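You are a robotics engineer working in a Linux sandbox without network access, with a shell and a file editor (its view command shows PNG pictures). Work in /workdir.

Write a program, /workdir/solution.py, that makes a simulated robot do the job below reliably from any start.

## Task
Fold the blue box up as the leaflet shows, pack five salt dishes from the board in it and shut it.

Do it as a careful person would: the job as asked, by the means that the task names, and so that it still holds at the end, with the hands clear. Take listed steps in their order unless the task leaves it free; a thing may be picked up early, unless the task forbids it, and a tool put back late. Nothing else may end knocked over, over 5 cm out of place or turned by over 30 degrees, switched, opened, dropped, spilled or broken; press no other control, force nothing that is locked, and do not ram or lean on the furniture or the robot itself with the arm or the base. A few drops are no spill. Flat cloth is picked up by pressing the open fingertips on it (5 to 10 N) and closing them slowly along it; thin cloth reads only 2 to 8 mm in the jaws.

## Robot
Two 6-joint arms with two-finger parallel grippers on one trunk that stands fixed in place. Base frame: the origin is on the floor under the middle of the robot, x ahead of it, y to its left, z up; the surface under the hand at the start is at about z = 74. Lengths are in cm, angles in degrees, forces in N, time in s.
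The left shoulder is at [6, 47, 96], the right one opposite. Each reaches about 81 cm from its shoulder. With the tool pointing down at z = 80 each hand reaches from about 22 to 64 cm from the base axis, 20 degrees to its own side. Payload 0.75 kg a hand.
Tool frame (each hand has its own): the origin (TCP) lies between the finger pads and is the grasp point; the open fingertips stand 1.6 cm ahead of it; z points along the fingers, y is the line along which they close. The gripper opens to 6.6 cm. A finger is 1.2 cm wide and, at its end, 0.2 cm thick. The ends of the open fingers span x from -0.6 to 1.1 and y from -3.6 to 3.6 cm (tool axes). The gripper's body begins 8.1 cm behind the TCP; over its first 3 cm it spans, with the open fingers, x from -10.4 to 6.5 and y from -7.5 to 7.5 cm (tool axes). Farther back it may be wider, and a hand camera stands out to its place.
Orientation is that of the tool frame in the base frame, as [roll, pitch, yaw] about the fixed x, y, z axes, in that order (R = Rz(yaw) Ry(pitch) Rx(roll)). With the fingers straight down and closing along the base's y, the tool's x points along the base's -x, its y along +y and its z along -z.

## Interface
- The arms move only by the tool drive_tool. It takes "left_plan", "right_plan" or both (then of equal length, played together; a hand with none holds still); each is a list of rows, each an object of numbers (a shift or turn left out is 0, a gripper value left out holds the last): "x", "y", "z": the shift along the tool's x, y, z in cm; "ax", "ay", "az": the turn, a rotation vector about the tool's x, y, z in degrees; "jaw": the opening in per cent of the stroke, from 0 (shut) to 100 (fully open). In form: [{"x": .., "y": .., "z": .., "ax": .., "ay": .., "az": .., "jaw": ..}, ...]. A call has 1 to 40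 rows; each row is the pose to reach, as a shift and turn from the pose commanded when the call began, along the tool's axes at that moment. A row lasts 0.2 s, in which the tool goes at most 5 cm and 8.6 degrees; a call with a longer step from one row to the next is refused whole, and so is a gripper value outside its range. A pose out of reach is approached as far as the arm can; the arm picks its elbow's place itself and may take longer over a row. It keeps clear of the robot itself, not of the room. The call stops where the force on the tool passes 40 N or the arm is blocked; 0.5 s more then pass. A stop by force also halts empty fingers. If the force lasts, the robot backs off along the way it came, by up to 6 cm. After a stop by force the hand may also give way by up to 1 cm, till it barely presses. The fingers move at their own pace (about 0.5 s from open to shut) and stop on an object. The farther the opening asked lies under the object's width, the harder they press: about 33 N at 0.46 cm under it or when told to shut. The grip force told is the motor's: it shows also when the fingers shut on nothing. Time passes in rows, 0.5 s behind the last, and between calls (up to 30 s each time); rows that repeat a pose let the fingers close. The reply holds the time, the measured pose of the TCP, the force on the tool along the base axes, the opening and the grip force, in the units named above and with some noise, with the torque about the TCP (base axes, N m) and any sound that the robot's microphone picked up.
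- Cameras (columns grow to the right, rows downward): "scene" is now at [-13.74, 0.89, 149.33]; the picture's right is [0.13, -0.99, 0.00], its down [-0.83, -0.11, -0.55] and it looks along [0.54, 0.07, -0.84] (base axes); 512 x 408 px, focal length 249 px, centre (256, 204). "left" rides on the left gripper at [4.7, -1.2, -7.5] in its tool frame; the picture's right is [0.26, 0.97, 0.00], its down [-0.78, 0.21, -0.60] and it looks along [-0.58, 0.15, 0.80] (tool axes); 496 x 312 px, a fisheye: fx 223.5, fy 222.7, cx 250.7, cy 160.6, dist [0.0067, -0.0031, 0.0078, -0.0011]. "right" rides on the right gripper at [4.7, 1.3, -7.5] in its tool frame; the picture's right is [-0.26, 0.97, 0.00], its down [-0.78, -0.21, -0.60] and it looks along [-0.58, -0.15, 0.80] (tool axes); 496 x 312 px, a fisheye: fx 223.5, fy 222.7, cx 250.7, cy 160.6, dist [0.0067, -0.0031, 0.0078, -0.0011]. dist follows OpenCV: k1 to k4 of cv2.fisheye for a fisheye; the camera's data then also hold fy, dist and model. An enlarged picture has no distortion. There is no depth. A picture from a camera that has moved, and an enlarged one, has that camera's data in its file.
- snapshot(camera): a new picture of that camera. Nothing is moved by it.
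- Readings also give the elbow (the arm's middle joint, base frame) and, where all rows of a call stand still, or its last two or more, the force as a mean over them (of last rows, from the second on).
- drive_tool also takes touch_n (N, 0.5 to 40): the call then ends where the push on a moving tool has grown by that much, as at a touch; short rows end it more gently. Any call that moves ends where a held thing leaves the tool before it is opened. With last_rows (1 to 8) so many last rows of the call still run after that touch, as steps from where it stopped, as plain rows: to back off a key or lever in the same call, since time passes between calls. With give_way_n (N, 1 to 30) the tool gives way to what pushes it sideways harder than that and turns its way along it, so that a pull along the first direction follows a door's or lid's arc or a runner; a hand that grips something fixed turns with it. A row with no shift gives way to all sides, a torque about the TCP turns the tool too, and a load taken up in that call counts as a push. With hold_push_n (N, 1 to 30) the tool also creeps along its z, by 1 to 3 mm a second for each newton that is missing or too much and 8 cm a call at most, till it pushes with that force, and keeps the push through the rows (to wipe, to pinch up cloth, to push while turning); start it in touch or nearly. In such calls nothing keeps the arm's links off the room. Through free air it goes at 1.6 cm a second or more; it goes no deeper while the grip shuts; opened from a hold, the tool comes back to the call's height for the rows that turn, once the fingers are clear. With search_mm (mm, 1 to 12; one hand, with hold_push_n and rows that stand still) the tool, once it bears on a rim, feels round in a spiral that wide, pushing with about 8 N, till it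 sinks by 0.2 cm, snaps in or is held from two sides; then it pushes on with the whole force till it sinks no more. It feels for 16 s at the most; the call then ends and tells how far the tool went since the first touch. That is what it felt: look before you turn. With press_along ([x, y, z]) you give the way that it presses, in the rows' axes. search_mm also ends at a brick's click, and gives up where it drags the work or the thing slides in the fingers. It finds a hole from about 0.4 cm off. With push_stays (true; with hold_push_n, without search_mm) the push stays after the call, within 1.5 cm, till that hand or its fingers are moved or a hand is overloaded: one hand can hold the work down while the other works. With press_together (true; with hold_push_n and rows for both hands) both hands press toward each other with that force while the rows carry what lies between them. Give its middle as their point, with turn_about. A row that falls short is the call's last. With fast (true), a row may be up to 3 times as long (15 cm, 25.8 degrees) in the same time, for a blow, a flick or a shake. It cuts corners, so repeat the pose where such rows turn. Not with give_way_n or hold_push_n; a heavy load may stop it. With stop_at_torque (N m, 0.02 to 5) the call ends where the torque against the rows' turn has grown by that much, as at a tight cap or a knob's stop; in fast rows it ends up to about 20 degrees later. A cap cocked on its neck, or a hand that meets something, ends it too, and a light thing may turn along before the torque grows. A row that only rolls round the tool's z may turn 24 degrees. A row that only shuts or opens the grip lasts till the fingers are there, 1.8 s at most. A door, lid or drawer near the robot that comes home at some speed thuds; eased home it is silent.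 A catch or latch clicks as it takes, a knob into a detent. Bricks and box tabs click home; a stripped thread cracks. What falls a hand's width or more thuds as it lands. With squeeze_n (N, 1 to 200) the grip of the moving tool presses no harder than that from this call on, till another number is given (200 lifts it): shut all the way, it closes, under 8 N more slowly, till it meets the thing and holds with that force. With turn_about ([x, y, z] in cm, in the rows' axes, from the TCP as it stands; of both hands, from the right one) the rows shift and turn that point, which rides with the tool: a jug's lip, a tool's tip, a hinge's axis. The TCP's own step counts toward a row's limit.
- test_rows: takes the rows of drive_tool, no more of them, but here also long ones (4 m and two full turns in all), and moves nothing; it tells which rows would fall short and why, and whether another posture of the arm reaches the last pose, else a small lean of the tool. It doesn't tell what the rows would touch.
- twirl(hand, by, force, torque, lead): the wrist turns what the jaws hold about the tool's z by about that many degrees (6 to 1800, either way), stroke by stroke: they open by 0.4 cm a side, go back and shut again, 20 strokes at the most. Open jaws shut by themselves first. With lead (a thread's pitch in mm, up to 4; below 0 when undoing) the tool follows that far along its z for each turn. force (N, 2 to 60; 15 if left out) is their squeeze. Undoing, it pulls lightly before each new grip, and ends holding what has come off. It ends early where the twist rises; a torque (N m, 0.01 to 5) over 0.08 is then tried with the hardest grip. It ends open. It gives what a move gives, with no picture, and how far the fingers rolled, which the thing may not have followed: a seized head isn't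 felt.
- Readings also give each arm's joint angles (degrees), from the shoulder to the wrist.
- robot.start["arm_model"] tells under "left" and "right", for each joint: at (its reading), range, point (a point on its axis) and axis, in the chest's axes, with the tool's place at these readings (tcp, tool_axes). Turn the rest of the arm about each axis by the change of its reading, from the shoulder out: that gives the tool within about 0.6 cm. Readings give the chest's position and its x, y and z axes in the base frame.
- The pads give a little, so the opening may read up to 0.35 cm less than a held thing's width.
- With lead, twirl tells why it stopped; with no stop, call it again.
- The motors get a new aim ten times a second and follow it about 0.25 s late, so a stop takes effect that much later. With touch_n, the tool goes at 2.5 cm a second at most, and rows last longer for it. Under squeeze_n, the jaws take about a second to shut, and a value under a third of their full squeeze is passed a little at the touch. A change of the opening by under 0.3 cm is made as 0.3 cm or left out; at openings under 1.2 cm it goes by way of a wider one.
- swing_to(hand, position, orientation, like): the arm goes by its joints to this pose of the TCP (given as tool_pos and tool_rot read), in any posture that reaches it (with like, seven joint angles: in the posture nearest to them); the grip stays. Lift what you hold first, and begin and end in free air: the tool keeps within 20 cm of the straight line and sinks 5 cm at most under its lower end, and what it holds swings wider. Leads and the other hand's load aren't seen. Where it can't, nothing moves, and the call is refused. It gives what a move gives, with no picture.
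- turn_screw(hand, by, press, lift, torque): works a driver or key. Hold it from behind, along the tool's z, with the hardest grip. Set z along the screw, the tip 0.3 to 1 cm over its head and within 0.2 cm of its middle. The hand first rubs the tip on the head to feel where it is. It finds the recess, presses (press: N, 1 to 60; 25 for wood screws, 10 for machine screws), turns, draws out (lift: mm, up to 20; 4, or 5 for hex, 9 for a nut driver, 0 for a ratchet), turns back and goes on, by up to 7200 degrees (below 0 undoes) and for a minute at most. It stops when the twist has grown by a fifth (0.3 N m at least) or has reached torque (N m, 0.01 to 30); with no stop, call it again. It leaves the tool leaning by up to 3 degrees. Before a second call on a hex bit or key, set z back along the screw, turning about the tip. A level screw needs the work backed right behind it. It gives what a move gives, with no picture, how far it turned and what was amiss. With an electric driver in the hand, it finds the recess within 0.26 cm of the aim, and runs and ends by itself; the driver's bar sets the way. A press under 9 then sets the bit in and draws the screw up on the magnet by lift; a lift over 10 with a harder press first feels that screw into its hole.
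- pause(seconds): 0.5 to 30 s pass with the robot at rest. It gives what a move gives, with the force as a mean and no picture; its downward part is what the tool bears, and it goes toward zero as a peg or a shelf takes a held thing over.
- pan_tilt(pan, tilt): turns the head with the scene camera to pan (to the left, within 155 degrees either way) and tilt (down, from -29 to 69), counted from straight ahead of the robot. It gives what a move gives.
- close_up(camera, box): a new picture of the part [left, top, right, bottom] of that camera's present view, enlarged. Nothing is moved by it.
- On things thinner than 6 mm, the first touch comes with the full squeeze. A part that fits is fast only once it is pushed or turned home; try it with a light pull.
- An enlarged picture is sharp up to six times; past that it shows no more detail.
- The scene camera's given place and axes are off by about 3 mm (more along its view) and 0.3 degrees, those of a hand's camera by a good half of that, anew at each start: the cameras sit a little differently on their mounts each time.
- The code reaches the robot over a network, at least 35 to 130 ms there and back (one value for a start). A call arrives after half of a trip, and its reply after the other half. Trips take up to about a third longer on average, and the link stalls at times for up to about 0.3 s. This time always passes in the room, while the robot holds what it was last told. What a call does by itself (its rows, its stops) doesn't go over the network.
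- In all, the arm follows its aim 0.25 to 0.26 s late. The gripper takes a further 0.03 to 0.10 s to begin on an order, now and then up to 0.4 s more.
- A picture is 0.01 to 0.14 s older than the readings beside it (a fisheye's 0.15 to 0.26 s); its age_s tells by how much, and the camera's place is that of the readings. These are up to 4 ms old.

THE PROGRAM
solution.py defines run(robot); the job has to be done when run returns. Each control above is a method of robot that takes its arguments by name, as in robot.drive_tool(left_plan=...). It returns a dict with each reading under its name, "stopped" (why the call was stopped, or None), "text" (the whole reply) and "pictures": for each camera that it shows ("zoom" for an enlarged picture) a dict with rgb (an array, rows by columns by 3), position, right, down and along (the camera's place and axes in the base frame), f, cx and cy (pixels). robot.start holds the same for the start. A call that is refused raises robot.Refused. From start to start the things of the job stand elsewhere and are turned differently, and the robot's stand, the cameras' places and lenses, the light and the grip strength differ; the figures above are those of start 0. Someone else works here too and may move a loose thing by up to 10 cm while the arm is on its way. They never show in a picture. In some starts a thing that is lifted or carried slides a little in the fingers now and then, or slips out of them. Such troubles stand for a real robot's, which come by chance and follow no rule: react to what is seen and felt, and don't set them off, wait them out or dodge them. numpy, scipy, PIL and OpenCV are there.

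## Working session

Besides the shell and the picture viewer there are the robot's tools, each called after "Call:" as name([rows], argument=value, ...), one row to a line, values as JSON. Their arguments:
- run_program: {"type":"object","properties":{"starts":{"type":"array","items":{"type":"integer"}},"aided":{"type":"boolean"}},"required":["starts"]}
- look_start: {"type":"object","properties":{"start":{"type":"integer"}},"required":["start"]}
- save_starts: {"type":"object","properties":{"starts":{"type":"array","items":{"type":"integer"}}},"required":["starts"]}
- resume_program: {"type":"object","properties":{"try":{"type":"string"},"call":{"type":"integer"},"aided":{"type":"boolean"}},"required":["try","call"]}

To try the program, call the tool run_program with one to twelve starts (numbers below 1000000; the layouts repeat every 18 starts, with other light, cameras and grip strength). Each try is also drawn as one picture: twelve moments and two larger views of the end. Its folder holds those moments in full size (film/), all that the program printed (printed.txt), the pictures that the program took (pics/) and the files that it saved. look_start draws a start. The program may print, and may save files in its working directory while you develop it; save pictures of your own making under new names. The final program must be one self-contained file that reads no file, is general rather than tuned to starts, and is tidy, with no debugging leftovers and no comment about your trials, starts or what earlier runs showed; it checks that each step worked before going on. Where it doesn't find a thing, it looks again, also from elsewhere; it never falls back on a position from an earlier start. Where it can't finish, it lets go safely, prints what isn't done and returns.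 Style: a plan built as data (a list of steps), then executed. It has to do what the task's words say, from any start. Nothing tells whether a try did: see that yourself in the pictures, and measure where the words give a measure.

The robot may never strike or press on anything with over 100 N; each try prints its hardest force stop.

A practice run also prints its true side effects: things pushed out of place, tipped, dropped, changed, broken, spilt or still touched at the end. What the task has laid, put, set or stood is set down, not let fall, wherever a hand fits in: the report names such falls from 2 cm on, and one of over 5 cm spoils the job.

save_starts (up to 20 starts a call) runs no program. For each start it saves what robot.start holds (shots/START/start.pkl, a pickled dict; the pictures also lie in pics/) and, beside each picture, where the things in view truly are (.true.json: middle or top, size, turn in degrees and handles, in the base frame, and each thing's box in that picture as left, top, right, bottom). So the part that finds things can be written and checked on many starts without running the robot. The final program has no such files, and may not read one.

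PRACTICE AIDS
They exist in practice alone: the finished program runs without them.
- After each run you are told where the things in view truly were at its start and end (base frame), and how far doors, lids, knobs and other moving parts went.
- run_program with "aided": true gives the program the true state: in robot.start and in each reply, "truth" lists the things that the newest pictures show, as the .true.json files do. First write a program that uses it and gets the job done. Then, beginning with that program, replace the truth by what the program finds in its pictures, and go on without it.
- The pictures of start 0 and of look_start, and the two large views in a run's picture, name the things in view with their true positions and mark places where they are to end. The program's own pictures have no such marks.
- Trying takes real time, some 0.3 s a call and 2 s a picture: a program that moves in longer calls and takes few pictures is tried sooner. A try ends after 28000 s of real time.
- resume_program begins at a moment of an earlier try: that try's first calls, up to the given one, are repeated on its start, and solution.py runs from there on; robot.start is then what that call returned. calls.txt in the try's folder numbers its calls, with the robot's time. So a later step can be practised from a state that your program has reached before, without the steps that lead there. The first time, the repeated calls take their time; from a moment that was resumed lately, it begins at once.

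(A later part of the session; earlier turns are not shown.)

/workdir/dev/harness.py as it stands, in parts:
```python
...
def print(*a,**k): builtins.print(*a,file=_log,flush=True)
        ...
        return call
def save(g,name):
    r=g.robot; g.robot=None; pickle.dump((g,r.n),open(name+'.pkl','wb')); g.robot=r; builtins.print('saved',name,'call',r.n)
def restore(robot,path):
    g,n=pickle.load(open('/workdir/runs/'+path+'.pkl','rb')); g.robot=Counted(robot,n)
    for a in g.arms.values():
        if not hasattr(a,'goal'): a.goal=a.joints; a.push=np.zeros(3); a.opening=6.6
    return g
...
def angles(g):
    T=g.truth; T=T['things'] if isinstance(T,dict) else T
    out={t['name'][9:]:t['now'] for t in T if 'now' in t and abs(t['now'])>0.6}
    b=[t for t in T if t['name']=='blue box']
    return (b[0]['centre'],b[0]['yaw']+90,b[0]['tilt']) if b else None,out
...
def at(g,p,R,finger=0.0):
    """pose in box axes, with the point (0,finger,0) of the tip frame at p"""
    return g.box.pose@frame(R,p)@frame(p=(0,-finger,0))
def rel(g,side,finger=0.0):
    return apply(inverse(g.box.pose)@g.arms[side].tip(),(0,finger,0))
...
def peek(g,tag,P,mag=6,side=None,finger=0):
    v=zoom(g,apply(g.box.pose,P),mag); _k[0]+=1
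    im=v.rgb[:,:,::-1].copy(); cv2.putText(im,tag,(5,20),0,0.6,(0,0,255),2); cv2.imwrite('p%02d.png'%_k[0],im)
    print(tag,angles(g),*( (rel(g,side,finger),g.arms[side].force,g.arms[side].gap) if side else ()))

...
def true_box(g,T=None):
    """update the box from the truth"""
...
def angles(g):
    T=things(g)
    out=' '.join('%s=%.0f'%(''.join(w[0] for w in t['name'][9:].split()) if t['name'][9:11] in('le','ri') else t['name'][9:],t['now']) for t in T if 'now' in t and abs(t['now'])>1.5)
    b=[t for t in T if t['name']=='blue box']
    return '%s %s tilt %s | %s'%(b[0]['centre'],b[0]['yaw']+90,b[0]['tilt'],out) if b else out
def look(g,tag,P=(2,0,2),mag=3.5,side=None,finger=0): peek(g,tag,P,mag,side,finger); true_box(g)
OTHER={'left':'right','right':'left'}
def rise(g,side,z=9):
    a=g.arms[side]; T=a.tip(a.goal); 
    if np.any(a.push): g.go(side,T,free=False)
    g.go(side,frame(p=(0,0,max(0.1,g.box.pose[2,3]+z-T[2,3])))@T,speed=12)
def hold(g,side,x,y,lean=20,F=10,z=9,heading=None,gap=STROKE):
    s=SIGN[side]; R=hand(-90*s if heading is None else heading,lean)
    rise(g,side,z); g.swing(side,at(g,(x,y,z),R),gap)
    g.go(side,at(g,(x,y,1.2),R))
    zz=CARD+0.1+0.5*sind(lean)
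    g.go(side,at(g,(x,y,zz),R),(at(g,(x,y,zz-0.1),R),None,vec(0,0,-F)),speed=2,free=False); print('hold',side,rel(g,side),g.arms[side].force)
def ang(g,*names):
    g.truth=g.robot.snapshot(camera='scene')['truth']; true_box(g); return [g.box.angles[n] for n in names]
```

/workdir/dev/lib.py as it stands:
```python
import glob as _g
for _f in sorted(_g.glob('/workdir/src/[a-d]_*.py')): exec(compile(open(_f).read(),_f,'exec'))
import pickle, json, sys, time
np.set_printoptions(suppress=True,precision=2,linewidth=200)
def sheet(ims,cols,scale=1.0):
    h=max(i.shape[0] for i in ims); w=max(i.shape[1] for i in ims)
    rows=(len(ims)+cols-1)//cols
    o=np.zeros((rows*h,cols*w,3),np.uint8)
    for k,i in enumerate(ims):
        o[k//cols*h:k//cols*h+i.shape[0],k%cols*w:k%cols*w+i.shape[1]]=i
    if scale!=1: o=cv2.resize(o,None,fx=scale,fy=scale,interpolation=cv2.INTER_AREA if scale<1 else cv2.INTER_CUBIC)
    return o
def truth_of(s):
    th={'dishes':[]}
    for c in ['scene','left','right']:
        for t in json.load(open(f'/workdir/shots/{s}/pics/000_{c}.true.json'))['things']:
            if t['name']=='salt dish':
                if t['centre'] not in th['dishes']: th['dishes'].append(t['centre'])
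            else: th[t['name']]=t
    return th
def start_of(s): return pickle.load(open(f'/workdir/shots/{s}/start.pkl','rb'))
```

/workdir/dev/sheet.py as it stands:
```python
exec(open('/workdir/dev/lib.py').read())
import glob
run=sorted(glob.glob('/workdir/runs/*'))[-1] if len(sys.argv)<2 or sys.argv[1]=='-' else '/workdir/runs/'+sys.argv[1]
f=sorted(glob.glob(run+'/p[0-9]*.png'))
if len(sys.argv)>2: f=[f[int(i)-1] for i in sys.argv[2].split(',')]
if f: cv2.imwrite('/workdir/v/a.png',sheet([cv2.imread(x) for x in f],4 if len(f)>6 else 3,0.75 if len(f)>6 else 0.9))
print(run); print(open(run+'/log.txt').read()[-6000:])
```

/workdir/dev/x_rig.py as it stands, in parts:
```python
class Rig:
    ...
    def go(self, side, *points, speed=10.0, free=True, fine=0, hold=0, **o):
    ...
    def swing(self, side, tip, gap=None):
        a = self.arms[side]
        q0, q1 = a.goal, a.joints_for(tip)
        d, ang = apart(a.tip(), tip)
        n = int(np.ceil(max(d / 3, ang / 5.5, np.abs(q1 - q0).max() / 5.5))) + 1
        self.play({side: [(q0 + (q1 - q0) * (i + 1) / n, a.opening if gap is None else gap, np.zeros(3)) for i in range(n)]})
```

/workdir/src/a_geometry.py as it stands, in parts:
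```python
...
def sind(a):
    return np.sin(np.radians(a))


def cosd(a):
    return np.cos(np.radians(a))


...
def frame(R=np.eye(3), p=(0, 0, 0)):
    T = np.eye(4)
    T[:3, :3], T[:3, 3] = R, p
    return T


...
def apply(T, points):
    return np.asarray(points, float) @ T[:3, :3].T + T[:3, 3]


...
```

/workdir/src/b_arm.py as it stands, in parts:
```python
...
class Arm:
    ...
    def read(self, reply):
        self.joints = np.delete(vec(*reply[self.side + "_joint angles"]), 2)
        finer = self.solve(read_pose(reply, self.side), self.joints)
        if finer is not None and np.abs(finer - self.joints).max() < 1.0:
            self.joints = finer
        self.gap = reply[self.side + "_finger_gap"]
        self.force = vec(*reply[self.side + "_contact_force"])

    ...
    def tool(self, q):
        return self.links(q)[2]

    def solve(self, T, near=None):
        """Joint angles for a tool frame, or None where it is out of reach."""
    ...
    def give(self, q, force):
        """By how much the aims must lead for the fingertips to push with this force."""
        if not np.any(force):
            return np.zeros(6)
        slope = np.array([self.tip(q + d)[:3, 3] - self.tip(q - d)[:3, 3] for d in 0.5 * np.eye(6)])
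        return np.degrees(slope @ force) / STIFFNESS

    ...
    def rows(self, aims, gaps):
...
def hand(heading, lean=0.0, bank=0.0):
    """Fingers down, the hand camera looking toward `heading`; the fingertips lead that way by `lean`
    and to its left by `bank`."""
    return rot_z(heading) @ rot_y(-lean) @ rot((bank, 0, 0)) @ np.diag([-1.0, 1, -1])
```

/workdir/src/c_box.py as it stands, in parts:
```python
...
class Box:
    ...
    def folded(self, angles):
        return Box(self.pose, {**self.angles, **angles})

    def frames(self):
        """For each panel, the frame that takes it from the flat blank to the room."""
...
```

View /workdir/v/a.png

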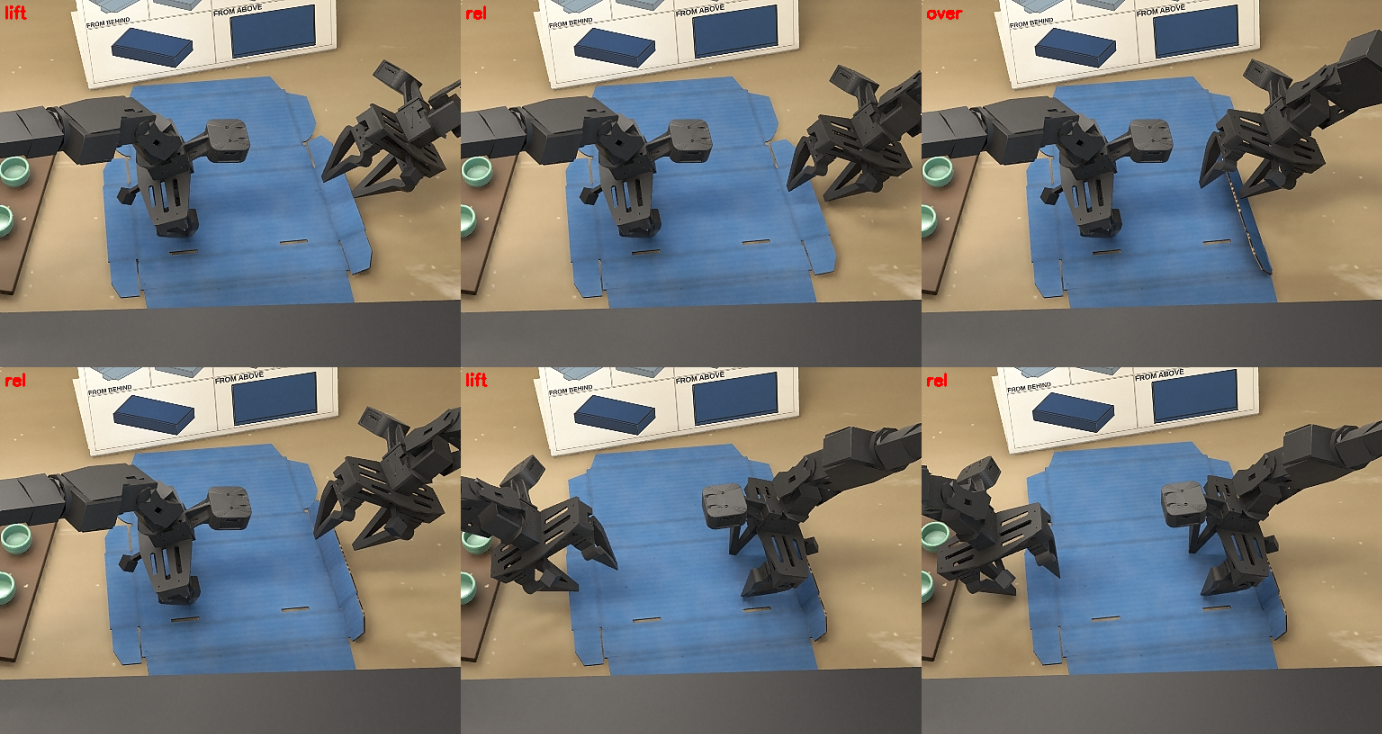

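```bash
cd /workdir && python3 - <<'E'
s=open('dev/harness.py').read()
s=s.replace("def look(g,tag,P=(2,0,2),mag=3.5,side=None,finger=0): peek(g,tag,P,mag,side,finger); true_box(g)",
"""def look(g,tag,P=(2,0,2),mag=3.5,side=None,finger=0):
    peek(g,'[%d] %s'%(g.robot.n+1,tag),P,mag,side,finger); true_box(g); save(g,'c%d'%g.robot.n,True)""")
s=s.replace("def save(g,name):","def save(g,name,quiet=False):").replace("g.robot=r; builtins.print('saved',name,'call',r.n)","g.robot=r; quiet or builtins.print('saved',name,'call',r.n)")
open('dev/harness.py','w').write(s)
E
cat > solution.py <<'E'
import sys; sys.path.insert(0,'/workdir/dev')
from steps1 import *
def run(robot):
    g=restore(robot,'012_start8/held'); side='right'; bank=42;F=5;z=0.12
    s=SIGN[side]; R=hand(0,0,-s*bank); out=g.box.pose[:3,1]*s; f=s*3.3
    arc=lambda t,r,n=0,R=R,z=z: at(g,(0,s*(HALF_Y+r*cosd(t)+n*sind(t)),z+r*sind(t)-n*cosd(t)),R,f)
    rise(g,side); g.swing(side,arc(0,4.3,z=8),6.6)
    g.go(side,arc(0,4.3,z=1),fine=1)
    g.go(side,arc(0,4.3),speed=2,fine=1); a=rel(g,side,f)
    P=lambda t: -F*(out*cosd(t)+Z_AXIS*sind(t))
    g.go(side,arc(0,3.9),(arc(0,3.75),None,P(0)),speed=2,free=False); print('edge',a,rel(g,side,f))
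    g.go(side,*[(arc(t,3.75),None,P(t)) for t in np.arange(3,46,3)],speed=3,free=False); look(g,'lift',side=side,finger=f)
    R=hand(0,0,-s*30)
    g.go(side,arc(45,3.85),arc(45,5.2),arc(20,5.2,R=R),arc(5,5,R=R),speed=5); look(g,'rel',side=side,finger=f)
    g.go(side,arc(5,3.9,R=R),speed=4,free=False); t0=18
    for peak,wait in ((110,0),(110,0),(110,3),(110,10),(130,0),(130,3),(130,10)):
        g.go(side,*[arc(t,3.1,0.15,R,0.14) for t in np.linspace(t0,peak,12)],speed=4,free=False); A=ang(g,'right side'); t0=45
        if wait: g.robot.pause(seconds=wait)
        g.go(side,*[arc(t,3.1,0.15,R,0.14) for t in np.linspace(peak,t0,10)],speed=6,free=False); B=ang(g,'right side'); g.robot.pause(seconds=3); print(peak,wait,A,B,ang(g,'right side'))
E
```

```text
(no output)
```

Call:
resume_program(try="012_start8", call=39, aided=true)

```text
start 8: the program ran to its end; ended at 175 s after 58 calls; force stops 0; side effects: gift box is still touched; picture: runs/020_start8/film.png
truly, at the start (base frame, cm): blue box middle [35.4, -13.8, 74.1], turned -86.0 degrees; salt dish middle [46.4, 22.6, 76.4], turned -100.0 degrees; blue box inside top [35.6, -13.8, 74.3], turned -86.0 degrees; salt dish middle [33.2, 17.3, 76.4], turned -100.0 degrees; salt dish middle [38.5, 24.0, 76.4], turned -100.0 degrees; salt dish middle [41.1, 15.8, 76.4], turned -100.0 degrees; salt dish middle [30.6, 25.5, 76.4], turned -100.0 degrees; board middle [37.8, 20.3, 74.6], turned -100.0 degrees; blue box left side middle [34.2, 1.3, 74.1], turned to 0.0 degrees (shut 90.0, open 0.0); blue box left back ear middle [42.3, 1.9, 74.1], turned to 0.0 degrees (shut 90.0, open 0.0); blue box left front ear middle [26.0, 0.6, 74.1], turned to 0.0 degrees (shut 90.0, open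 0.0); blue box back wall middle [43.5, -13.1, 74.1], turned to -0.0 degrees (shut 90.0, open 0.0); blue box front wall middle [27.3, -14.4, 74.1], turned to -0.0 degrees (shut 90.0, open 0.0); blue box wall top middle [25.0, -14.6, 74.1], turned to -0.0 degrees (shut 90.0, open 0.0); blue box inner wall middle [22.8, -14.8, 74.1], turned to 0.0 degrees (shut 90.0, open 0.0); blue box left lid wing middle [50.3, 1.6, 74.1], turned to 0.0 degrees (shut 90.0, open 0.0)
truly, at the end (base frame, cm): blue box middle [35.4, -13.6, 74.1], turned -86.0 degrees; salt dish middle [46.4, 22.6, 76.4], turned -100.0 degrees; blue box inside top [35.5, -13.6, 74.3], turned -86.0 degrees; salt dish middle [33.2, 17.3, 76.4], turned -100.0 degrees; salt dish middle [38.5, 24.0, 76.4], turned -100.0 degrees; salt dish middle [41.1, 15.8, 76.4], turned -100.0 degrees; salt dish middle [30.6, 25.5, 76.4], turned -100.0 degrees; blue box right side middle [36.4, -27.2, 76.0], turned to 75.0 degrees (shut 90.0, open 0.0); blue box right back ear middle [44.4, -26.6, 76.0], turned to 0.0 degrees (shut 90.0, open 0.0); blue box right front ear middle [28.2, -27.8, 76.0], turned to -0.0 degrees (shut 90.0, open 0.0); blue box left side middle [34.2, 1.5, 74.2], turned to 0.1 degrees (shut 90.0, open 0.0); blue box front wall middle [27.3, -14.2, 74.2], turned to -0.0 degrees (shut 90.0, open 0.0); blue box back wall middle [43.5, -13.0, 74.1], turned to 0.1 degrees (shut 90.0, open 0.0); blue box wall top middle [25.0, -14.4, 74.2], turned to -0.0 degrees (shut 90.0, open 0.0); blue box left back ear middle [42.3, 2.0, 74.2], turned to 0.1 degrees (shut 90.0, open 0.0); blue box left front ear middle [26.0, 0.8, 74.2], turned to 0.0 degrees (shut 90.0, open 0.0)
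truly, parts that move: blue box left side turns from 90 (shut) to 0 (open) degrees: 0 at the start, 0 to 0.1 on the way, 0.1 at the end; blue box left back ear turns from 90 (shut) to 0 (open) degrees: 0 at the start, 0 to 0.1 on the way, 0.1 at the end; blue box left front ear turns from 90 (shut) to 0 (open) degrees: 0 at the start, 0 to 0 on the way, 0 at the end; blue box back wall turns from 90 (shut) to 0 (open) degrees: -0 at the start, -0 to 0.1 on the way, 0.1 at the end; blue box front wall turns from 90 (shut) to 0 (open) degrees: -0 at the start, -0 to -0 on the way, -0 at the end; blue box wall top turns from 90 (shut) to 0 (open) degrees: -0 at the start, -0 to -0 on the way, -0 at the end; blue box inner wall turns from 90 (shut) to 0 (open) degrees: 0 at the start, 0 to 0 on the way, -0 at the end; blue box left lid wing turns from 90 (shut) to 0 (open) degrees: 0 at the start, 0 to 0 on the way, 0 at the end
```

```bash
cd /workdir && python3 dev/sheet.py
```

```text
/workdir/runs/020_start8
edge [  0.18 -17.38   0.19] [ -0.23 -16.74   0.12]
[48] lift [35.4, -13.6, 74.1] 4.0 tilt 0 | rs=39 [ -0.32 -15.79   2.64] [10.4 -9.8 -6.2] 6.59
[50] rel [35.4, -13.6, 74.1] 4.0 tilt 0 | rs=14 [ -0.   -18.12   0.54] [-10.7  -2.2   5.9] 6.59
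110 0 [100.9] [50.2] [50.1]
110 0 [102.4] [53.5] [53.5]
110 3 [102.3] [59.2] [59.2]
110 10 [103.1] [61.5] [61.5]
130 0 [122.3] [65.6] [65.6]
130 3 [125.0] [72.8] [72.8]
130 10 [124.7] [75.0] [75.0]
```

```bash
cd /workdir && cat > dev/steps1.py <<'E'
from harness import *
def on(g,crease,t,p,base=None):
    """world frame of panel `crease` at angle t"""
    return (base or g.box).folded({crease:t}).frames()[crease]
def peel(g,side,crease,point,out,bank=10,F=8,top=32,wait=3,follow=False,gap=6.6,sense=None):
    a=g.arms[side]; A0=g.box.angles[crease]; out=vec(*out,0); P=vec(*point,0.02+0.14*sind(bank))
    s=SIGN[side] if sense is None else sense
    heading=np.degrees(np.arctan2(out[1],out[0]))-90*s; f=s*gap/2
    R0=hand(heading,0,-s*bank); box=g.box
    def pose(t,d,h=0):
        Fr=on(g,crease,t,P,box); R=(Fr if follow else box.pose)[:3,:3]@R0
        return frame(R,apply(Fr,P+d*out)+h*Z_AXIS)@frame(p=(0,-f,0))
    push=lambda t: -F*on(g,crease,t,P,box)[:3,:3]@out
    rise(g,side); g.swing(side,pose(A0,0.5,8),gap)
    g.go(side,pose(A0,0.5,1),fine=1); g.go(side,pose(A0,0.45),speed=2); p=rel(g,side,f)
    g.go(side,pose(A0,0.1),(pose(A0,-0.05),None,push(A0)-1.0*Z_AXIS),speed=2,free=False); print('edge',p,rel(g,side,f))
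    g.go(side,*[(pose(t,-0.05),None,push(t)) for t in np.arange(A0+3,top+1,3)],speed=3,free=False,hold=int(wait*5)); look(g,'lift',side=side,finger=f)
    g.go(side,pose(top,0),pose(top,1.3),speed=5,free=False); look(g,'rel',side=side,finger=f)
    return pose
def side_wall(g,side,peak=158,**k):
    s=SIGN[side]; f=s*3.3; name=side+' side'
    for n in range(2):
        peel(g,side,name,(0,s*SIDE_TOP),(0,s),**k)
        if g.box.angles[name]>7: break
    else: return
    R=hand(0,0,-s*30)
    arc=lambda t,r,n=0: at(g,(0,s*(HALF_Y+r*cosd(t)+n*sind(t)),0.14+r*sind(t)-n*cosd(t)),R,f)
    g.go(side,arc(20,5.2),arc(1,4.6),speed=5)
    g.go(side,arc(3,3.8),*[arc(t,3.1,0.15) for t in np.linspace(18,peak,21)],speed=5,free=False); g.robot.pause(seconds=8); look(g,'over',side=side,finger=f)
    g.go(side,*[arc(t,3.1,0.15) for t in np.arange(peak,69,-10)],arc(70,6),speed=8); look(g,'rel',side=side,finger=f)
def ear(g,side,e,peak=155):
    s=SIGN[side]; R=hand(-90*s,10)
    arc=lambda t,r,n,z=1.8: at(g,(e*(EAR_X+r*cosd(t)+n*sind(t)),s*(HALF_Y-r*sind(t)+n*cosd(t)),z),R)
    rise(g,side,7); g.swing(side,arc(0,2.8,2.2,7),0); g.go(side,arc(0,2.8,2.2))
    g.go(side,*[arc(t,2.8,0.9) for t in np.linspace(0,peak,15)],speed=6,free=False); g.robot.pause(seconds=8); look(g,'ear',side=side)
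    g.go(side,*[arc(t,2.8,1.0) for t in np.arange(peak-10,69,-10)],arc(70,2.8,1.0,7),speed=8); look(g,'rel',side=side)
E
cat > solution.py <<'E'
import sys; sys.path.insert(0,'/workdir/dev')
from steps1 import *
def run(robot):
    g=restore(robot,'007_start8/cal'); look(g,'start')
    hold(g,'left',0,6,F=16); side_wall(g,'right'); rise(g,'left'); g.swing('left',at(g,(0,18,12),hand(-60,20)))
    hold(g,'right',0,-4,F=16); side_wall(g,'left')
    if min(g.box.angles['left side'],g.box.angles['right side'])<75: return
    ear(g,'left',-1); ear(g,'left',1); rise(g,'right');g.swing('right',at(g,(0,-18,12),hand(60,20)))
    hold(g,'left',0,4); ear(g,'right',-1); ear(g,'right',1)
E
```

```text
(no output)
```

Call:
resume_program(try="007_start8", call=34, aided=true)

```text
start 8: the program ran to its end; ended at 156 s after 58 calls; force stops 0; side effects: gift box is still touched; picture: runs/021_start8/film.png
truly, at the start (base frame, cm): blue box middle [35.4, -13.8, 74.1], turned -86.0 degrees; salt dish middle [46.4, 22.6, 76.4], turned -100.0 degrees; blue box inside top [35.6, -13.8, 74.3], turned -86.0 degrees; salt dish middle [33.2, 17.3, 76.4], turned -100.0 degrees; salt dish middle [38.5, 24.0, 76.4], turned -100.0 degrees; salt dish middle [41.1, 15.8, 76.4], turned -100.0 degrees; salt dish middle [30.6, 25.5, 76.4], turned -100.0 degrees; board middle [37.8, 20.3, 74.6], turned -100.0 degrees; blue box left side middle [34.2, 1.3, 74.1], turned to 0.0 degrees (shut 90.0, open 0.0); blue box left back ear middle [42.3, 1.9, 74.1], turned to 0.0 degrees (shut 90.0, open 0.0); blue box left front ear middle [26.0, 0.6, 74.1], turned to 0.0 degrees (shut 90.0, open 0.0); blue box back wall middle [43.5, -13.1, 74.1], turned to -0.0 degrees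 (shut 90.0, open 0.0); blue box front wall middle [27.3, -14.4, 74.1], turned to -0.0 degrees (shut 90.0, open 0.0); blue box wall top middle [25.0, -14.6, 74.1], turned to -0.0 degrees (shut 90.0, open 0.0); blue box inner wall middle [22.8, -14.8, 74.1], turned to 0.0 degrees (shut 90.0, open 0.0); blue box left lid wing middle [50.3, 1.6, 74.1], turned to 0.0 degrees (shut 90.0, open 0.0)
truly, at the end (base frame, cm): blue box middle [35.3, -13.7, 74.1], turned -86.0 degrees; salt dish middle [46.4, 22.6, 76.4], turned -100.0 degrees; blue box inside top [35.5, -13.7, 74.3], turned -86.0 degrees; salt dish middle [33.2, 17.3, 76.4], turned -100.0 degrees; salt dish middle [38.5, 24.0, 76.4], turned -100.0 degrees; salt dish middle [41.1, 15.8, 76.4], turned -100.0 degrees; salt dish middle [30.6, 25.5, 76.4], turned -100.0 degrees; blue box left side middle [34.3, 1.4, 74.1], turned to 0.0 degrees (shut 90.0, open 0.0); blue box front wall middle [27.2, -14.2, 74.2], turned to 0.0 degrees (shut 90.0, open 0.0); blue box left back ear middle [42.3, 1.9, 74.2], turned to 0.1 degrees (shut 90.0, open 0.0); blue box right side middle [36.2, -26.8, 76.1], turned to 90.7 degrees (shut 90.0, open 0.0); blue box back wall middle [43.4, -13.1, 74.1], turned to 0.1 degrees (shut 90.0, open 0.0); blue box left front ear middle [26.1, 0.8, 74.2], turned to 0.0 degrees (shut 90.0, open 0.0); blue box wall top middle [24.9, -14.4, 74.2], turned to -0.0 degrees (shut 90.0, open 0.0); blue box right front ear middle [28.4, -28.5, 76.1], turned to -29.8 degrees (shut 90.0, open 0.0); blue box inner wall middle [22.7, -14.6, 74.2], turned to -0.0 degrees (shut 90.0, open 0.0)
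truly, parts that move: blue box left side turns from 90 (shut) to 0 (open) degrees: 0 at the start, 0 to 10.4 on the way, 0 at the end; blue box left back ear turns from 90 (shut) to 0 (open) degrees: 0 at the start, 0 to 0.1 on the way, 0.1 at the end; blue box left front ear turns from 90 (shut) to 0 (open) degrees: 0 at the start, 0 to 0 on the way, 0 at the end; blue box back wall turns from 90 (shut) to 0 (open) degrees: -0 at the start, -0 to 0.2 on the way, 0.1 at the end; blue box front wall turns from 90 (shut) to 0 (open) degrees: -0 at the start, -0 to -0 on the way, 0 at the end; blue box wall top turns from 90 (shut) to 0 (open) degrees: -0 at the start, -0 to -0 on the way, -0 at the end; blue box inner wall turns from 90 (shut) to 0 (open) degrees: 0 at the start, 0 to 0 on the way, -0 at the end; blue box left lid wing turns from 90 (shut) to 0 (open) degrees: 0 at the start, 0 to 0 on the way, 0 at the end
```

```bash
cd /workdir && python3 dev/sheet.py
```

```text
/workdir/runs/021_start8
[35] start [35.4, -13.8, 74.1] 4.0 tilt 0 | 
hold left [0.02 6.15 0.4 ] [ 10.7 -19.3  17.8]
edge [ -0.15 -17.37   0.  ] [ -0.2  -16.5    0.04]
[47] lift [35.3, -13.2, 74.1] 4.0 tilt 0 |  [ -0.47 -14.68   1.86] [-0.1 -0.5 -9.8] 6.59
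[49] rel [35.3, -13.2, 74.1] 4.0 tilt 0 |  [ -0.05 -17.65   2.68] [ 6.5  3.3 -9.3] 6.59
edge [ -0.08 -17.31   0.02] [ -0.19 -16.94   0.02]
[57] lift [35.2, -13.0, 74.1] 4.0 tilt 0 | rs=28 [ -0.24 -16.38   1.84] [  1.  -21.5  -4.8] 6.61
[59] rel [35.2, -13.0, 74.1] 4.0 tilt 0 | rs=10 [ -0.02 -17.55   2.79] [10.8  7.2 -9.3] 6.59
[63] over [35.3, -13.0, 74.1] 4.0 tilt 0 | rs=154 rbe=-58 rfe=-58 [  0.05 -10.83   1.94] [-17.9 -20.7  23.9] 6.59
[65] rel [35.3, -13.0, 74.1] 4.0 tilt 0 | rs=91 rbe=-30 rfe=-30 [ -0.02 -15.34   5.69] [12.6  5.7 -8.2] 6.59
hold right [-0.03 -3.97  0.45] [ 6.6  2.2 19.1]
edge [-0.   17.36  0.08] [-0.51 16.42  0.04]
[80] lift [35.3, -13.5, 74.1] 4.0 tilt 0 | ls=6 rs=91 rfe=-30 rbe=-30 [-1.12 16.27  0.59] [ 1.3  9.9 -8.2] 6.59
[82] rel [35.3, -13.5, 74.1] 4.0 tilt 0 | rs=91 rfe=-30 rbe=-30 [-0.08 17.67  2.39] [ 10.3 -17.5  -6.7] 6.59
edge [-0.04 17.4   0.09] [-0.29 16.82 -0.  ]
[90] lift [35.3, -13.7, 74.1] 4.0 tilt 0 | ls=10 rs=91 rfe=-30 rbe=-30 [-0.36 16.66  0.69] [ 6.6  9.2 -6.1] 6.61
[92] rel [35.3, -13.7, 74.1] 4.0 tilt 0 | rs=91 rfe=-30 rbe=-30 [-0.19 17.61  2.27] [ 11.4 -18.3  -5.3] 6.59
```

```bash
cd /workdir && cat > solution.py <<'E'
import sys; sys.path.insert(0,'/workdir/dev')
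from harness import *
def trial(g,side,bank,F,z,top):
    s=SIGN[side]; a=g.arms[side]; name=side+' side'; A0,=ang(g,name); out=g.box.pose[:3,1]*s
    R=hand(0,0,-s*bank); f=s*3.3
    arc=lambda t,r,h=0: at(g,(0,s*(HALF_Y+r*cosd(t)),h+z+r*sind(t)),R,f)
    rise(g,side,4); g.swing(side,arc(A0,4.4,4),6.6)
    g.go(side,arc(A0,4.3,1.0),fine=1); g.go(side,arc(A0,4.3),speed=2,fine=1)
    g.go(side,arc(A0,3.9),(arc(A0,3.8),None,-F*out),speed=2,free=False)
    g.go(side,*[(arc(t,3.8),None,-F*out) for t in np.linspace(A0,top,5)[1:]],speed=2,free=False)
    q=a.goal.copy(); aim0=a.solve(a.command,q); give=a.give(q,-out)
    for dF in np.arange(0,F+3,0.5):
        aim=aim0-dF*give
        r=g.robot.drive_tool(**{side+'_plan':a.rows([aim],[None])}); a.read(r); a.command=a.tool(aim)
        A,=ang(g,name); print(bank,F-dF,A,rel(g,side,f),aim-a.joints)
        if A<1.5+A0: break
    a.goal=a.joints; a.push=np.zeros(3); g.go(side,arc(top,5.2),speed=4)
def run(robot):
    g=restore(robot,'012_start8/held')
    trial(g,'right',10,4,0.0,12); trial(g,'right',45,4,0.12,14)
E
```

```text
(no output)
```

Call:
resume_program(try="012_start8", call=39, aided=true)

```text
start 8: the program ran to its end; ended at 101 s after 56 calls; force stops 0; side effects: gift box is still touched; picture: runs/022_start8/film.png
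truly, at the start (base frame, cm): blue box middle [35.4, -13.8, 74.1], turned -86.0 degrees; salt dish middle [46.4, 22.6, 76.4], turned -100.0 degrees; blue box inside top [35.6, -13.8, 74.3], turned -86.0 degrees; salt dish middle [33.2, 17.3, 76.4], turned -100.0 degrees; salt dish middle [38.5, 24.0, 76.4], turned -100.0 degrees; salt dish middle [41.1, 15.8, 76.4], turned -100.0 degrees; salt dish middle [30.6, 25.5, 76.4], turned -100.0 degrees; board middle [37.8, 20.3, 74.6], turned -100.0 degrees; blue box left side middle [34.2, 1.3, 74.1], turned to 0.0 degrees (shut 90.0, open 0.0); blue box left back ear middle [42.3, 1.9, 74.1], turned to 0.0 degrees (shut 90.0, open 0.0); blue box left front ear middle [26.0, 0.6, 74.1], turned to 0.0 degrees (shut 90.0, open 0.0); blue box back wall middle [43.5, -13.1, 74.1], turned to -0.0 degrees (shut 90.0, open 0.0); blue box front wall middle [27.3, -14.4, 74.1], turned to -0.0 degrees (shut 90.0, open 0.0); blue box wall top middle [25.0, -14.6, 74.1], turned to -0.0 degrees (shut 90.0, open 0.0); blue box inner wall middle [22.8, -14.8, 74.1], turned to 0.0 degrees (shut 90.0, open 0.0); blue box left lid wing middle [50.3, 1.6, 74.1], turned to 0.0 degrees (shut 90.0, open 0.0)
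truly, at the end (base frame, cm): blue box middle [35.3, -13.6, 74.1], turned -86.0 degrees; blue box inside top [35.5, -13.6, 74.3], turned -86.0 degrees; salt dish middle [33.2, 17.3, 76.4], turned -100.0 degrees; salt dish middle [38.5, 24.0, 76.4], turned -100.0 degrees; salt dish middle [41.1, 15.8, 76.4], turned -100.0 degrees; salt dish middle [30.6, 25.5, 76.4], turned -100.0 degrees; blue box right side middle [36.4, -28.7, 74.1], turned to 0.0 degrees (shut 90.0, open 0.0); blue box right back ear middle [44.5, -28.0, 74.2], turned to 0.1 degrees (shut 90.0, open 0.0); blue box right front ear middle [28.2, -29.2, 74.2], turned to -0.0 degrees (shut 90.0, open 0.0); blue box left side middle [34.2, 1.5, 74.1], turned to 0.1 degrees (shut 90.0, open 0.0); blue box front wall middle [27.2, -14.2, 74.2], turned to 0.0 degrees (shut 90.0, open 0.0); blue box back wall middle [43.4, -13.0, 74.1], turned to 0.1 degrees (shut 90.0, open 0.0); blue box wall top middle [24.9, -14.4, 74.2], turned to -0.0 degrees (shut 90.0, open 0.0); blue box left back ear middle [42.3, 2.0, 74.2], turned to 0.1 degrees (shut 90.0, open 0.0); blue box left front ear middle [26.0, 0.9, 74.2], turned to 0.0 degrees (shut 90.0, open 0.0); blue box inner wall middle [22.7, -14.5, 74.2], turned to -0.0 degrees (shut 90.0, open 0.0)
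truly, parts that move: blue box left side turns from 90 (shut) to 0 (open) degrees: 0 at the start, 0 to 0.1 on the way, 0.1 at the end; blue box left back ear turns from 90 (shut) to 0 (open) degrees: 0 at the start, 0 to 0.1 on the way, 0.1 at the end; blue box left front ear turns from 90 (shut) to 0 (open) degrees: 0 at the start, 0 to 0 on the way, 0 at the end; blue box back wall turns from 90 (shut) to 0 (open) degrees: -0 at the start, -0 to 0.1 on the way, 0.1 at the end; blue box front wall turns from 90 (shut) to 0 (open) degrees: -0 at the start, -0 to -0 on the way, 0 at the end; blue box wall top turns from 90 (shut) to 0 (open) degrees: -0 at the start, -0 to -0 on the way, -0 at the end; blue box inner wall turns from 90 (shut) to 0 (open) degrees: 0 at the start, 0 to 0 on the way, -0 at the end; blue box left lid wing turns from 90 (shut) to 0 (open) degrees: 0 at the start, 0 to 0 on the way, 0 at the end
```

```bash
cd /workdir && python3 dev/sheet.py
```

```text
/workdir/runs/022_start8
10 4.0 8.0 [  0.14 -16.93   0.51] [ 1.54 -1.64 -0.53 -0.35 -0.11  1.26]
10 3.5 8.4 [  0.15 -16.89   0.53] [ 1.3  -1.67 -0.37 -0.39 -0.27  1.19]
10 3.0 8.8 [  0.15 -16.9    0.55] [ 1.08 -1.63 -0.34 -0.41 -0.28  1.15]
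10 2.5 9.0 [  0.15 -16.9    0.57] [ 0.87 -1.6  -0.31 -0.44 -0.28  1.02]
10 2.0 9.3 [  0.13 -16.92   0.62] [ 0.67 -1.47 -0.35 -0.46 -0.3   1.  ]
10 1.5 9.6 [  0.15 -16.93   0.64] [ 0.45 -1.45 -0.29 -0.47 -0.31  0.86]
10 1.0 9.7 [  0.17 -16.93   0.66] [ 0.31 -1.42 -0.26 -0.68 -0.3   1.05]
10 0.5 0.0 [  0.18 -16.84   0.74] [-0.03 -1.33 -0.14 -0.63 -0.37  0.52]
45 4.0 10.9 [ -0.2  -16.8    0.98] [ 1.69 -1.59  0.6  -0.3   0.07  0.84]
45 3.5 11.5 [ -0.2  -16.78   1.03] [ 1.45 -1.5   0.6  -0.3  -0.05  0.6 ]
45 3.0 11.8 [ -0.15 -16.77   1.06] [ 1.22 -1.43  0.57 -0.32 -0.15  0.41]
45 2.5 11.8 [ -0.14 -16.76   1.07] [ 0.98 -1.4   0.53 -0.36 -0.23  0.54]
45 2.0 11.8 [ -0.14 -16.78   1.07] [ 0.77 -1.4   0.54 -0.3  -0.37  0.55]
45 1.5 11.7 [ -0.15 -16.79   1.05] [ 0.57 -1.4   0.47 -0.46 -0.4   0.63]
45 1.0 11.5 [ -0.16 -16.79   1.06] [ 0.36 -1.4   0.5  -0.38 -0.55  0.6 ]
45 0.5 11.2 [ -0.16 -16.8    1.05] [ 0.1  -1.36  0.47 -0.44 -0.52  0.37]
45 0.0 11.3 [ -0.17 -16.8    1.05] [-0.11 -1.35  0.45 -0.47 -0.61  0.38]
45 -0.5 0.0 [ -0.16 -16.78   1.07] [-0.3  -1.34  0.42 -0.66 -0.74  0.45]
```

```bash
cd /workdir && python3 - <<'E'
s=open('dev/steps1.py').read()
s=s.replace("bank=10,F=8,top=32","bank=42,F=5.5,top=33")
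a=s.index("    g.go(side,*[(pose(t,-0.05)"); b=s.index("    g.go(side,pose(top,0),pose(top,1.3)")
s=s[:a]+'''    lag=0; t0=A0; txt=''
    for t in np.linspace(A0,top,6)[1:]:
        g.go(side,*[(pose(u,-0.05,lag),None,push(u)) for u in np.linspace(t0,t,3)[1:]],speed=3,free=False); t0=t
        e=apply(a.tip(),(0,f,0))-apply(pose(t,0),(0,f,0)); lag=np.clip(lag-0.7*e[2],-0.3,1.5); txt+=' %s'%(e@box.pose[:3,:3])
    print(txt); g.robot.pause(seconds=wait); look(g,'lift',side=side,finger=f)
'''+s[b:]
s=s.replace("peak=158","peak=152")
open('dev/steps1.py','w').write(s)
E
cat > solution.py <<'E'
import sys; sys.path.insert(0,'/workdir/dev')
from steps1 import *
def run(robot):
    g=restore(robot,'007_start8/cal'); look(g,'start')
    hold(g,'left',0,6,F=16); side_wall(g,'right'); rise(g,'left'); g.swing('left',at(g,(0,18,12),hand(-60,20)))
    hold(g,'right',0,-4,F=16); side_wall(g,'left')
    if min(g.box.angles['left side'],g.box.angles['right side'])<75: return
    ear(g,'left',-1); ear(g,'left',1); rise(g,'right');g.swing('right',at(g,(0,-18,12),hand(60,20)))
    hold(g,'left',0,4); ear(g,'right',-1); ear(g,'right',1)
E
```

```text
(no output)
```

Call:
resume_program(try="007_start8", call=34, aided=true)

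```text
start 8: the program ran to its end; ended at 150 s after 63 calls; force stops 0; side effects: gift box is still touched; picture: runs/023_start8/film.png
truly, at the start (base frame, cm): blue box middle [35.4, -13.8, 74.1], turned -86.0 degrees; salt dish middle [46.4, 22.6, 76.4], turned -100.0 degrees; blue box inside top [35.6, -13.8, 74.3], turned -86.0 degrees; salt dish middle [33.2, 17.3, 76.4], turned -100.0 degrees; salt dish middle [38.5, 24.0, 76.4], turned -100.0 degrees; salt dish middle [41.1, 15.8, 76.4], turned -100.0 degrees; salt dish middle [30.6, 25.5, 76.4], turned -100.0 degrees; board middle [37.8, 20.3, 74.6], turned -100.0 degrees; blue box left side middle [34.2, 1.3, 74.1], turned to 0.0 degrees (shut 90.0, open 0.0); blue box left back ear middle [42.3, 1.9, 74.1], turned to 0.0 degrees (shut 90.0, open 0.0); blue box left front ear middle [26.0, 0.6, 74.1], turned to 0.0 degrees (shut 90.0, open 0.0); blue box back wall middle [43.5, -13.1, 74.1], turned to -0.0 degrees (shut 90.0, open 0.0); blue box front wall middle [27.3, -14.4, 74.1], turned to -0.0 degrees (shut 90.0, open 0.0); blue box wall top middle [25.0, -14.6, 74.1], turned to -0.0 degrees (shut 90.0, open 0.0); blue box inner wall middle [22.8, -14.8, 74.1], turned to 0.0 degrees (shut 90.0, open 0.0); blue box left lid wing middle [50.3, 1.6, 74.1], turned to 0.0 degrees (shut 90.0, open 0.0)
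truly, at the end (base frame, cm): blue box middle [35.4, -13.6, 74.1], turned -86.0 degrees; salt dish middle [46.4, 22.6, 76.4], turned -100.0 degrees; blue box inside top [35.6, -13.6, 74.3], turned -86.0 degrees; salt dish middle [33.2, 17.3, 76.4], turned -100.0 degrees; salt dish middle [38.5, 24.0, 76.4], turned -100.0 degrees; salt dish middle [41.1, 15.8, 76.4], turned -100.0 degrees; salt dish middle [30.6, 25.5, 76.4], turned -100.0 degrees; blue box left side middle [34.3, 1.4, 74.2], turned to 0.1 degrees (shut 90.0, open 0.0); blue box front wall middle [27.3, -14.2, 74.2], turned to 0.0 degrees (shut 90.0, open 0.0); blue box right side middle [36.4, -26.9, 76.1], turned to 85.6 degrees (shut 90.0, open 0.0); blue box back wall middle [43.5, -13.0, 74.1], turned to 0.1 degrees (shut 90.0, open 0.0); blue box left back ear middle [42.3, 2.0, 74.2], turned to 0.1 degrees (shut 90.0, open 0.0); blue box left front ear middle [26.1, 0.8, 74.2], turned to 0.0 degrees (shut 90.0, open 0.0); blue box wall top middle [25.0, -14.4, 74.2], turned to -0.0 degrees (shut 90.0, open 0.0); blue box right front ear middle [28.2, -28.0, 76.0], turned to -11.1 degrees (shut 90.0, open 0.0); blue box inner wall middle [22.8, -14.6, 74.2], turned to -0.0 degrees (shut 90.0, open 0.0)
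truly, parts that move: blue box left side turns from 90 (shut) to 0 (open) degrees: 0 at the start, 0 to 6 on the way, 0.1 at the end; blue box left back ear turns from 90 (shut) to 0 (open) degrees: 0 at the start, 0 to 0.1 on the way, 0.1 at the end; blue box left front ear turns from 90 (shut) to 0 (open) degrees: 0 at the start, 0 to 0 on the way, 0 at the end; blue box back wall turns from 90 (shut) to 0 (open) degrees: -0 at the start, -0 to 0.1 on the way, 0.1 at the end; blue box front wall turns from 90 (shut) to 0 (open) degrees: -0 at the start, -0 to -0 on the way, 0 at the end; blue box wall top turns from 90 (shut) to 0 (open) degrees: -0 at the start, -0 to -0 on the way, -0 at the end; blue box inner wall turns from 90 (shut) to 0 (open) degrees: 0 at the start, 0 to 0 on the way, -0 at the end; blue box left lid wing turns from 90 (shut) to 0 (open) degrees: 0 at the start, 0 to 0 on the way, 0 at the end
```

```bash
cd /workdir && python3 dev/sheet.py
```

```text
/workdir/runs/023_start8
[35] start [35.4, -13.8, 74.1] 4.0 tilt 0 | 
hold left [-0.01  6.23  0.4 ] [  9.  -17.   17.7]
edge [ -0.06 -17.39   0.12] [ -0.09 -16.66   0.12]
 [-0.2  0.4 -0.1] [-0.22  0.38 -0.13] [-0.45  0.39 -0.13] [-0.45  0.39 -0.06] [-0.45  0.43  0.01]
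[52] lift [35.2, -13.5, 74.1] 4.0 tilt 0 | rs=31 [ -0.45 -15.96   2.22] [  9.1  -7.7 -10.1] 6.59
[54] rel [35.2, -13.5, 74.1] 4.0 tilt 0 | rs=13 [ -0.02 -17.4    2.86] [ 11.1   2.5 -10.2] 6.59
[58] over [35.2, -13.4, 74.1] 4.0 tilt 0 | rs=145 rbe=-26 rfe=-26 [  0.31 -10.9    2.09] [-13.8 -15.1  18.3] 6.59
[60] rel [35.2, -13.4, 74.1] 4.0 tilt 0 | rs=86 rbe=-11 rfe=-11 [  0.2  -15.22   5.72] [11.5  4.8 -8.3] 6.59
hold right [-0.27 -4.21  0.43] [-8.6 -5.9 22. ]
edge [ 0.08 17.42  0.08] [-0.48 16.67  0.05]
 [-0.91 -0.29 -0.48] [-0.95 -0.33 -0.36] [-1.26 -0.84  0.56] [-1.15 -0.89  0.37] [-1.06 -0.79  0.06]
[80] lift [35.4, -13.6, 74.1] 4.0 tilt 0 | rs=86 rfe=-11 rbe=-11 [-1.06 15.61  2.28] [ 0.5  2.7 -3.5] 6.59
[82] rel [35.4, -13.6, 74.1] 4.0 tilt 0 | rs=86 rfe=-11 rbe=-11 [ 0.07 17.63  2.8 ] [  8.  -11.7 -10.5] 6.59
edge [ 0.19 17.38  0.27] [-0.49 16.92  0.06]
 [-0.52 -0.07 -0.5 ] [-0.91 -0.04 -0.45] [-1.73 -0.76  0.49] [-1.7  -0.53  0.08] [-1.51 -0.53 -0.08]
[95] lift [35.4, -13.6, 74.1] 4.0 tilt 0 | rs=86 rfe=-11 rbe=-11 [-1.51 15.87  2.14] [-1.9  1.5 -8. ] 6.59
[97] rel [35.4, -13.6, 74.1] 4.0 tilt 0 | rs=86 rfe=-11 rbe=-11 [-0.31 17.65  2.6 ] [  8.4 -12.2  -8.6] 6.59
```

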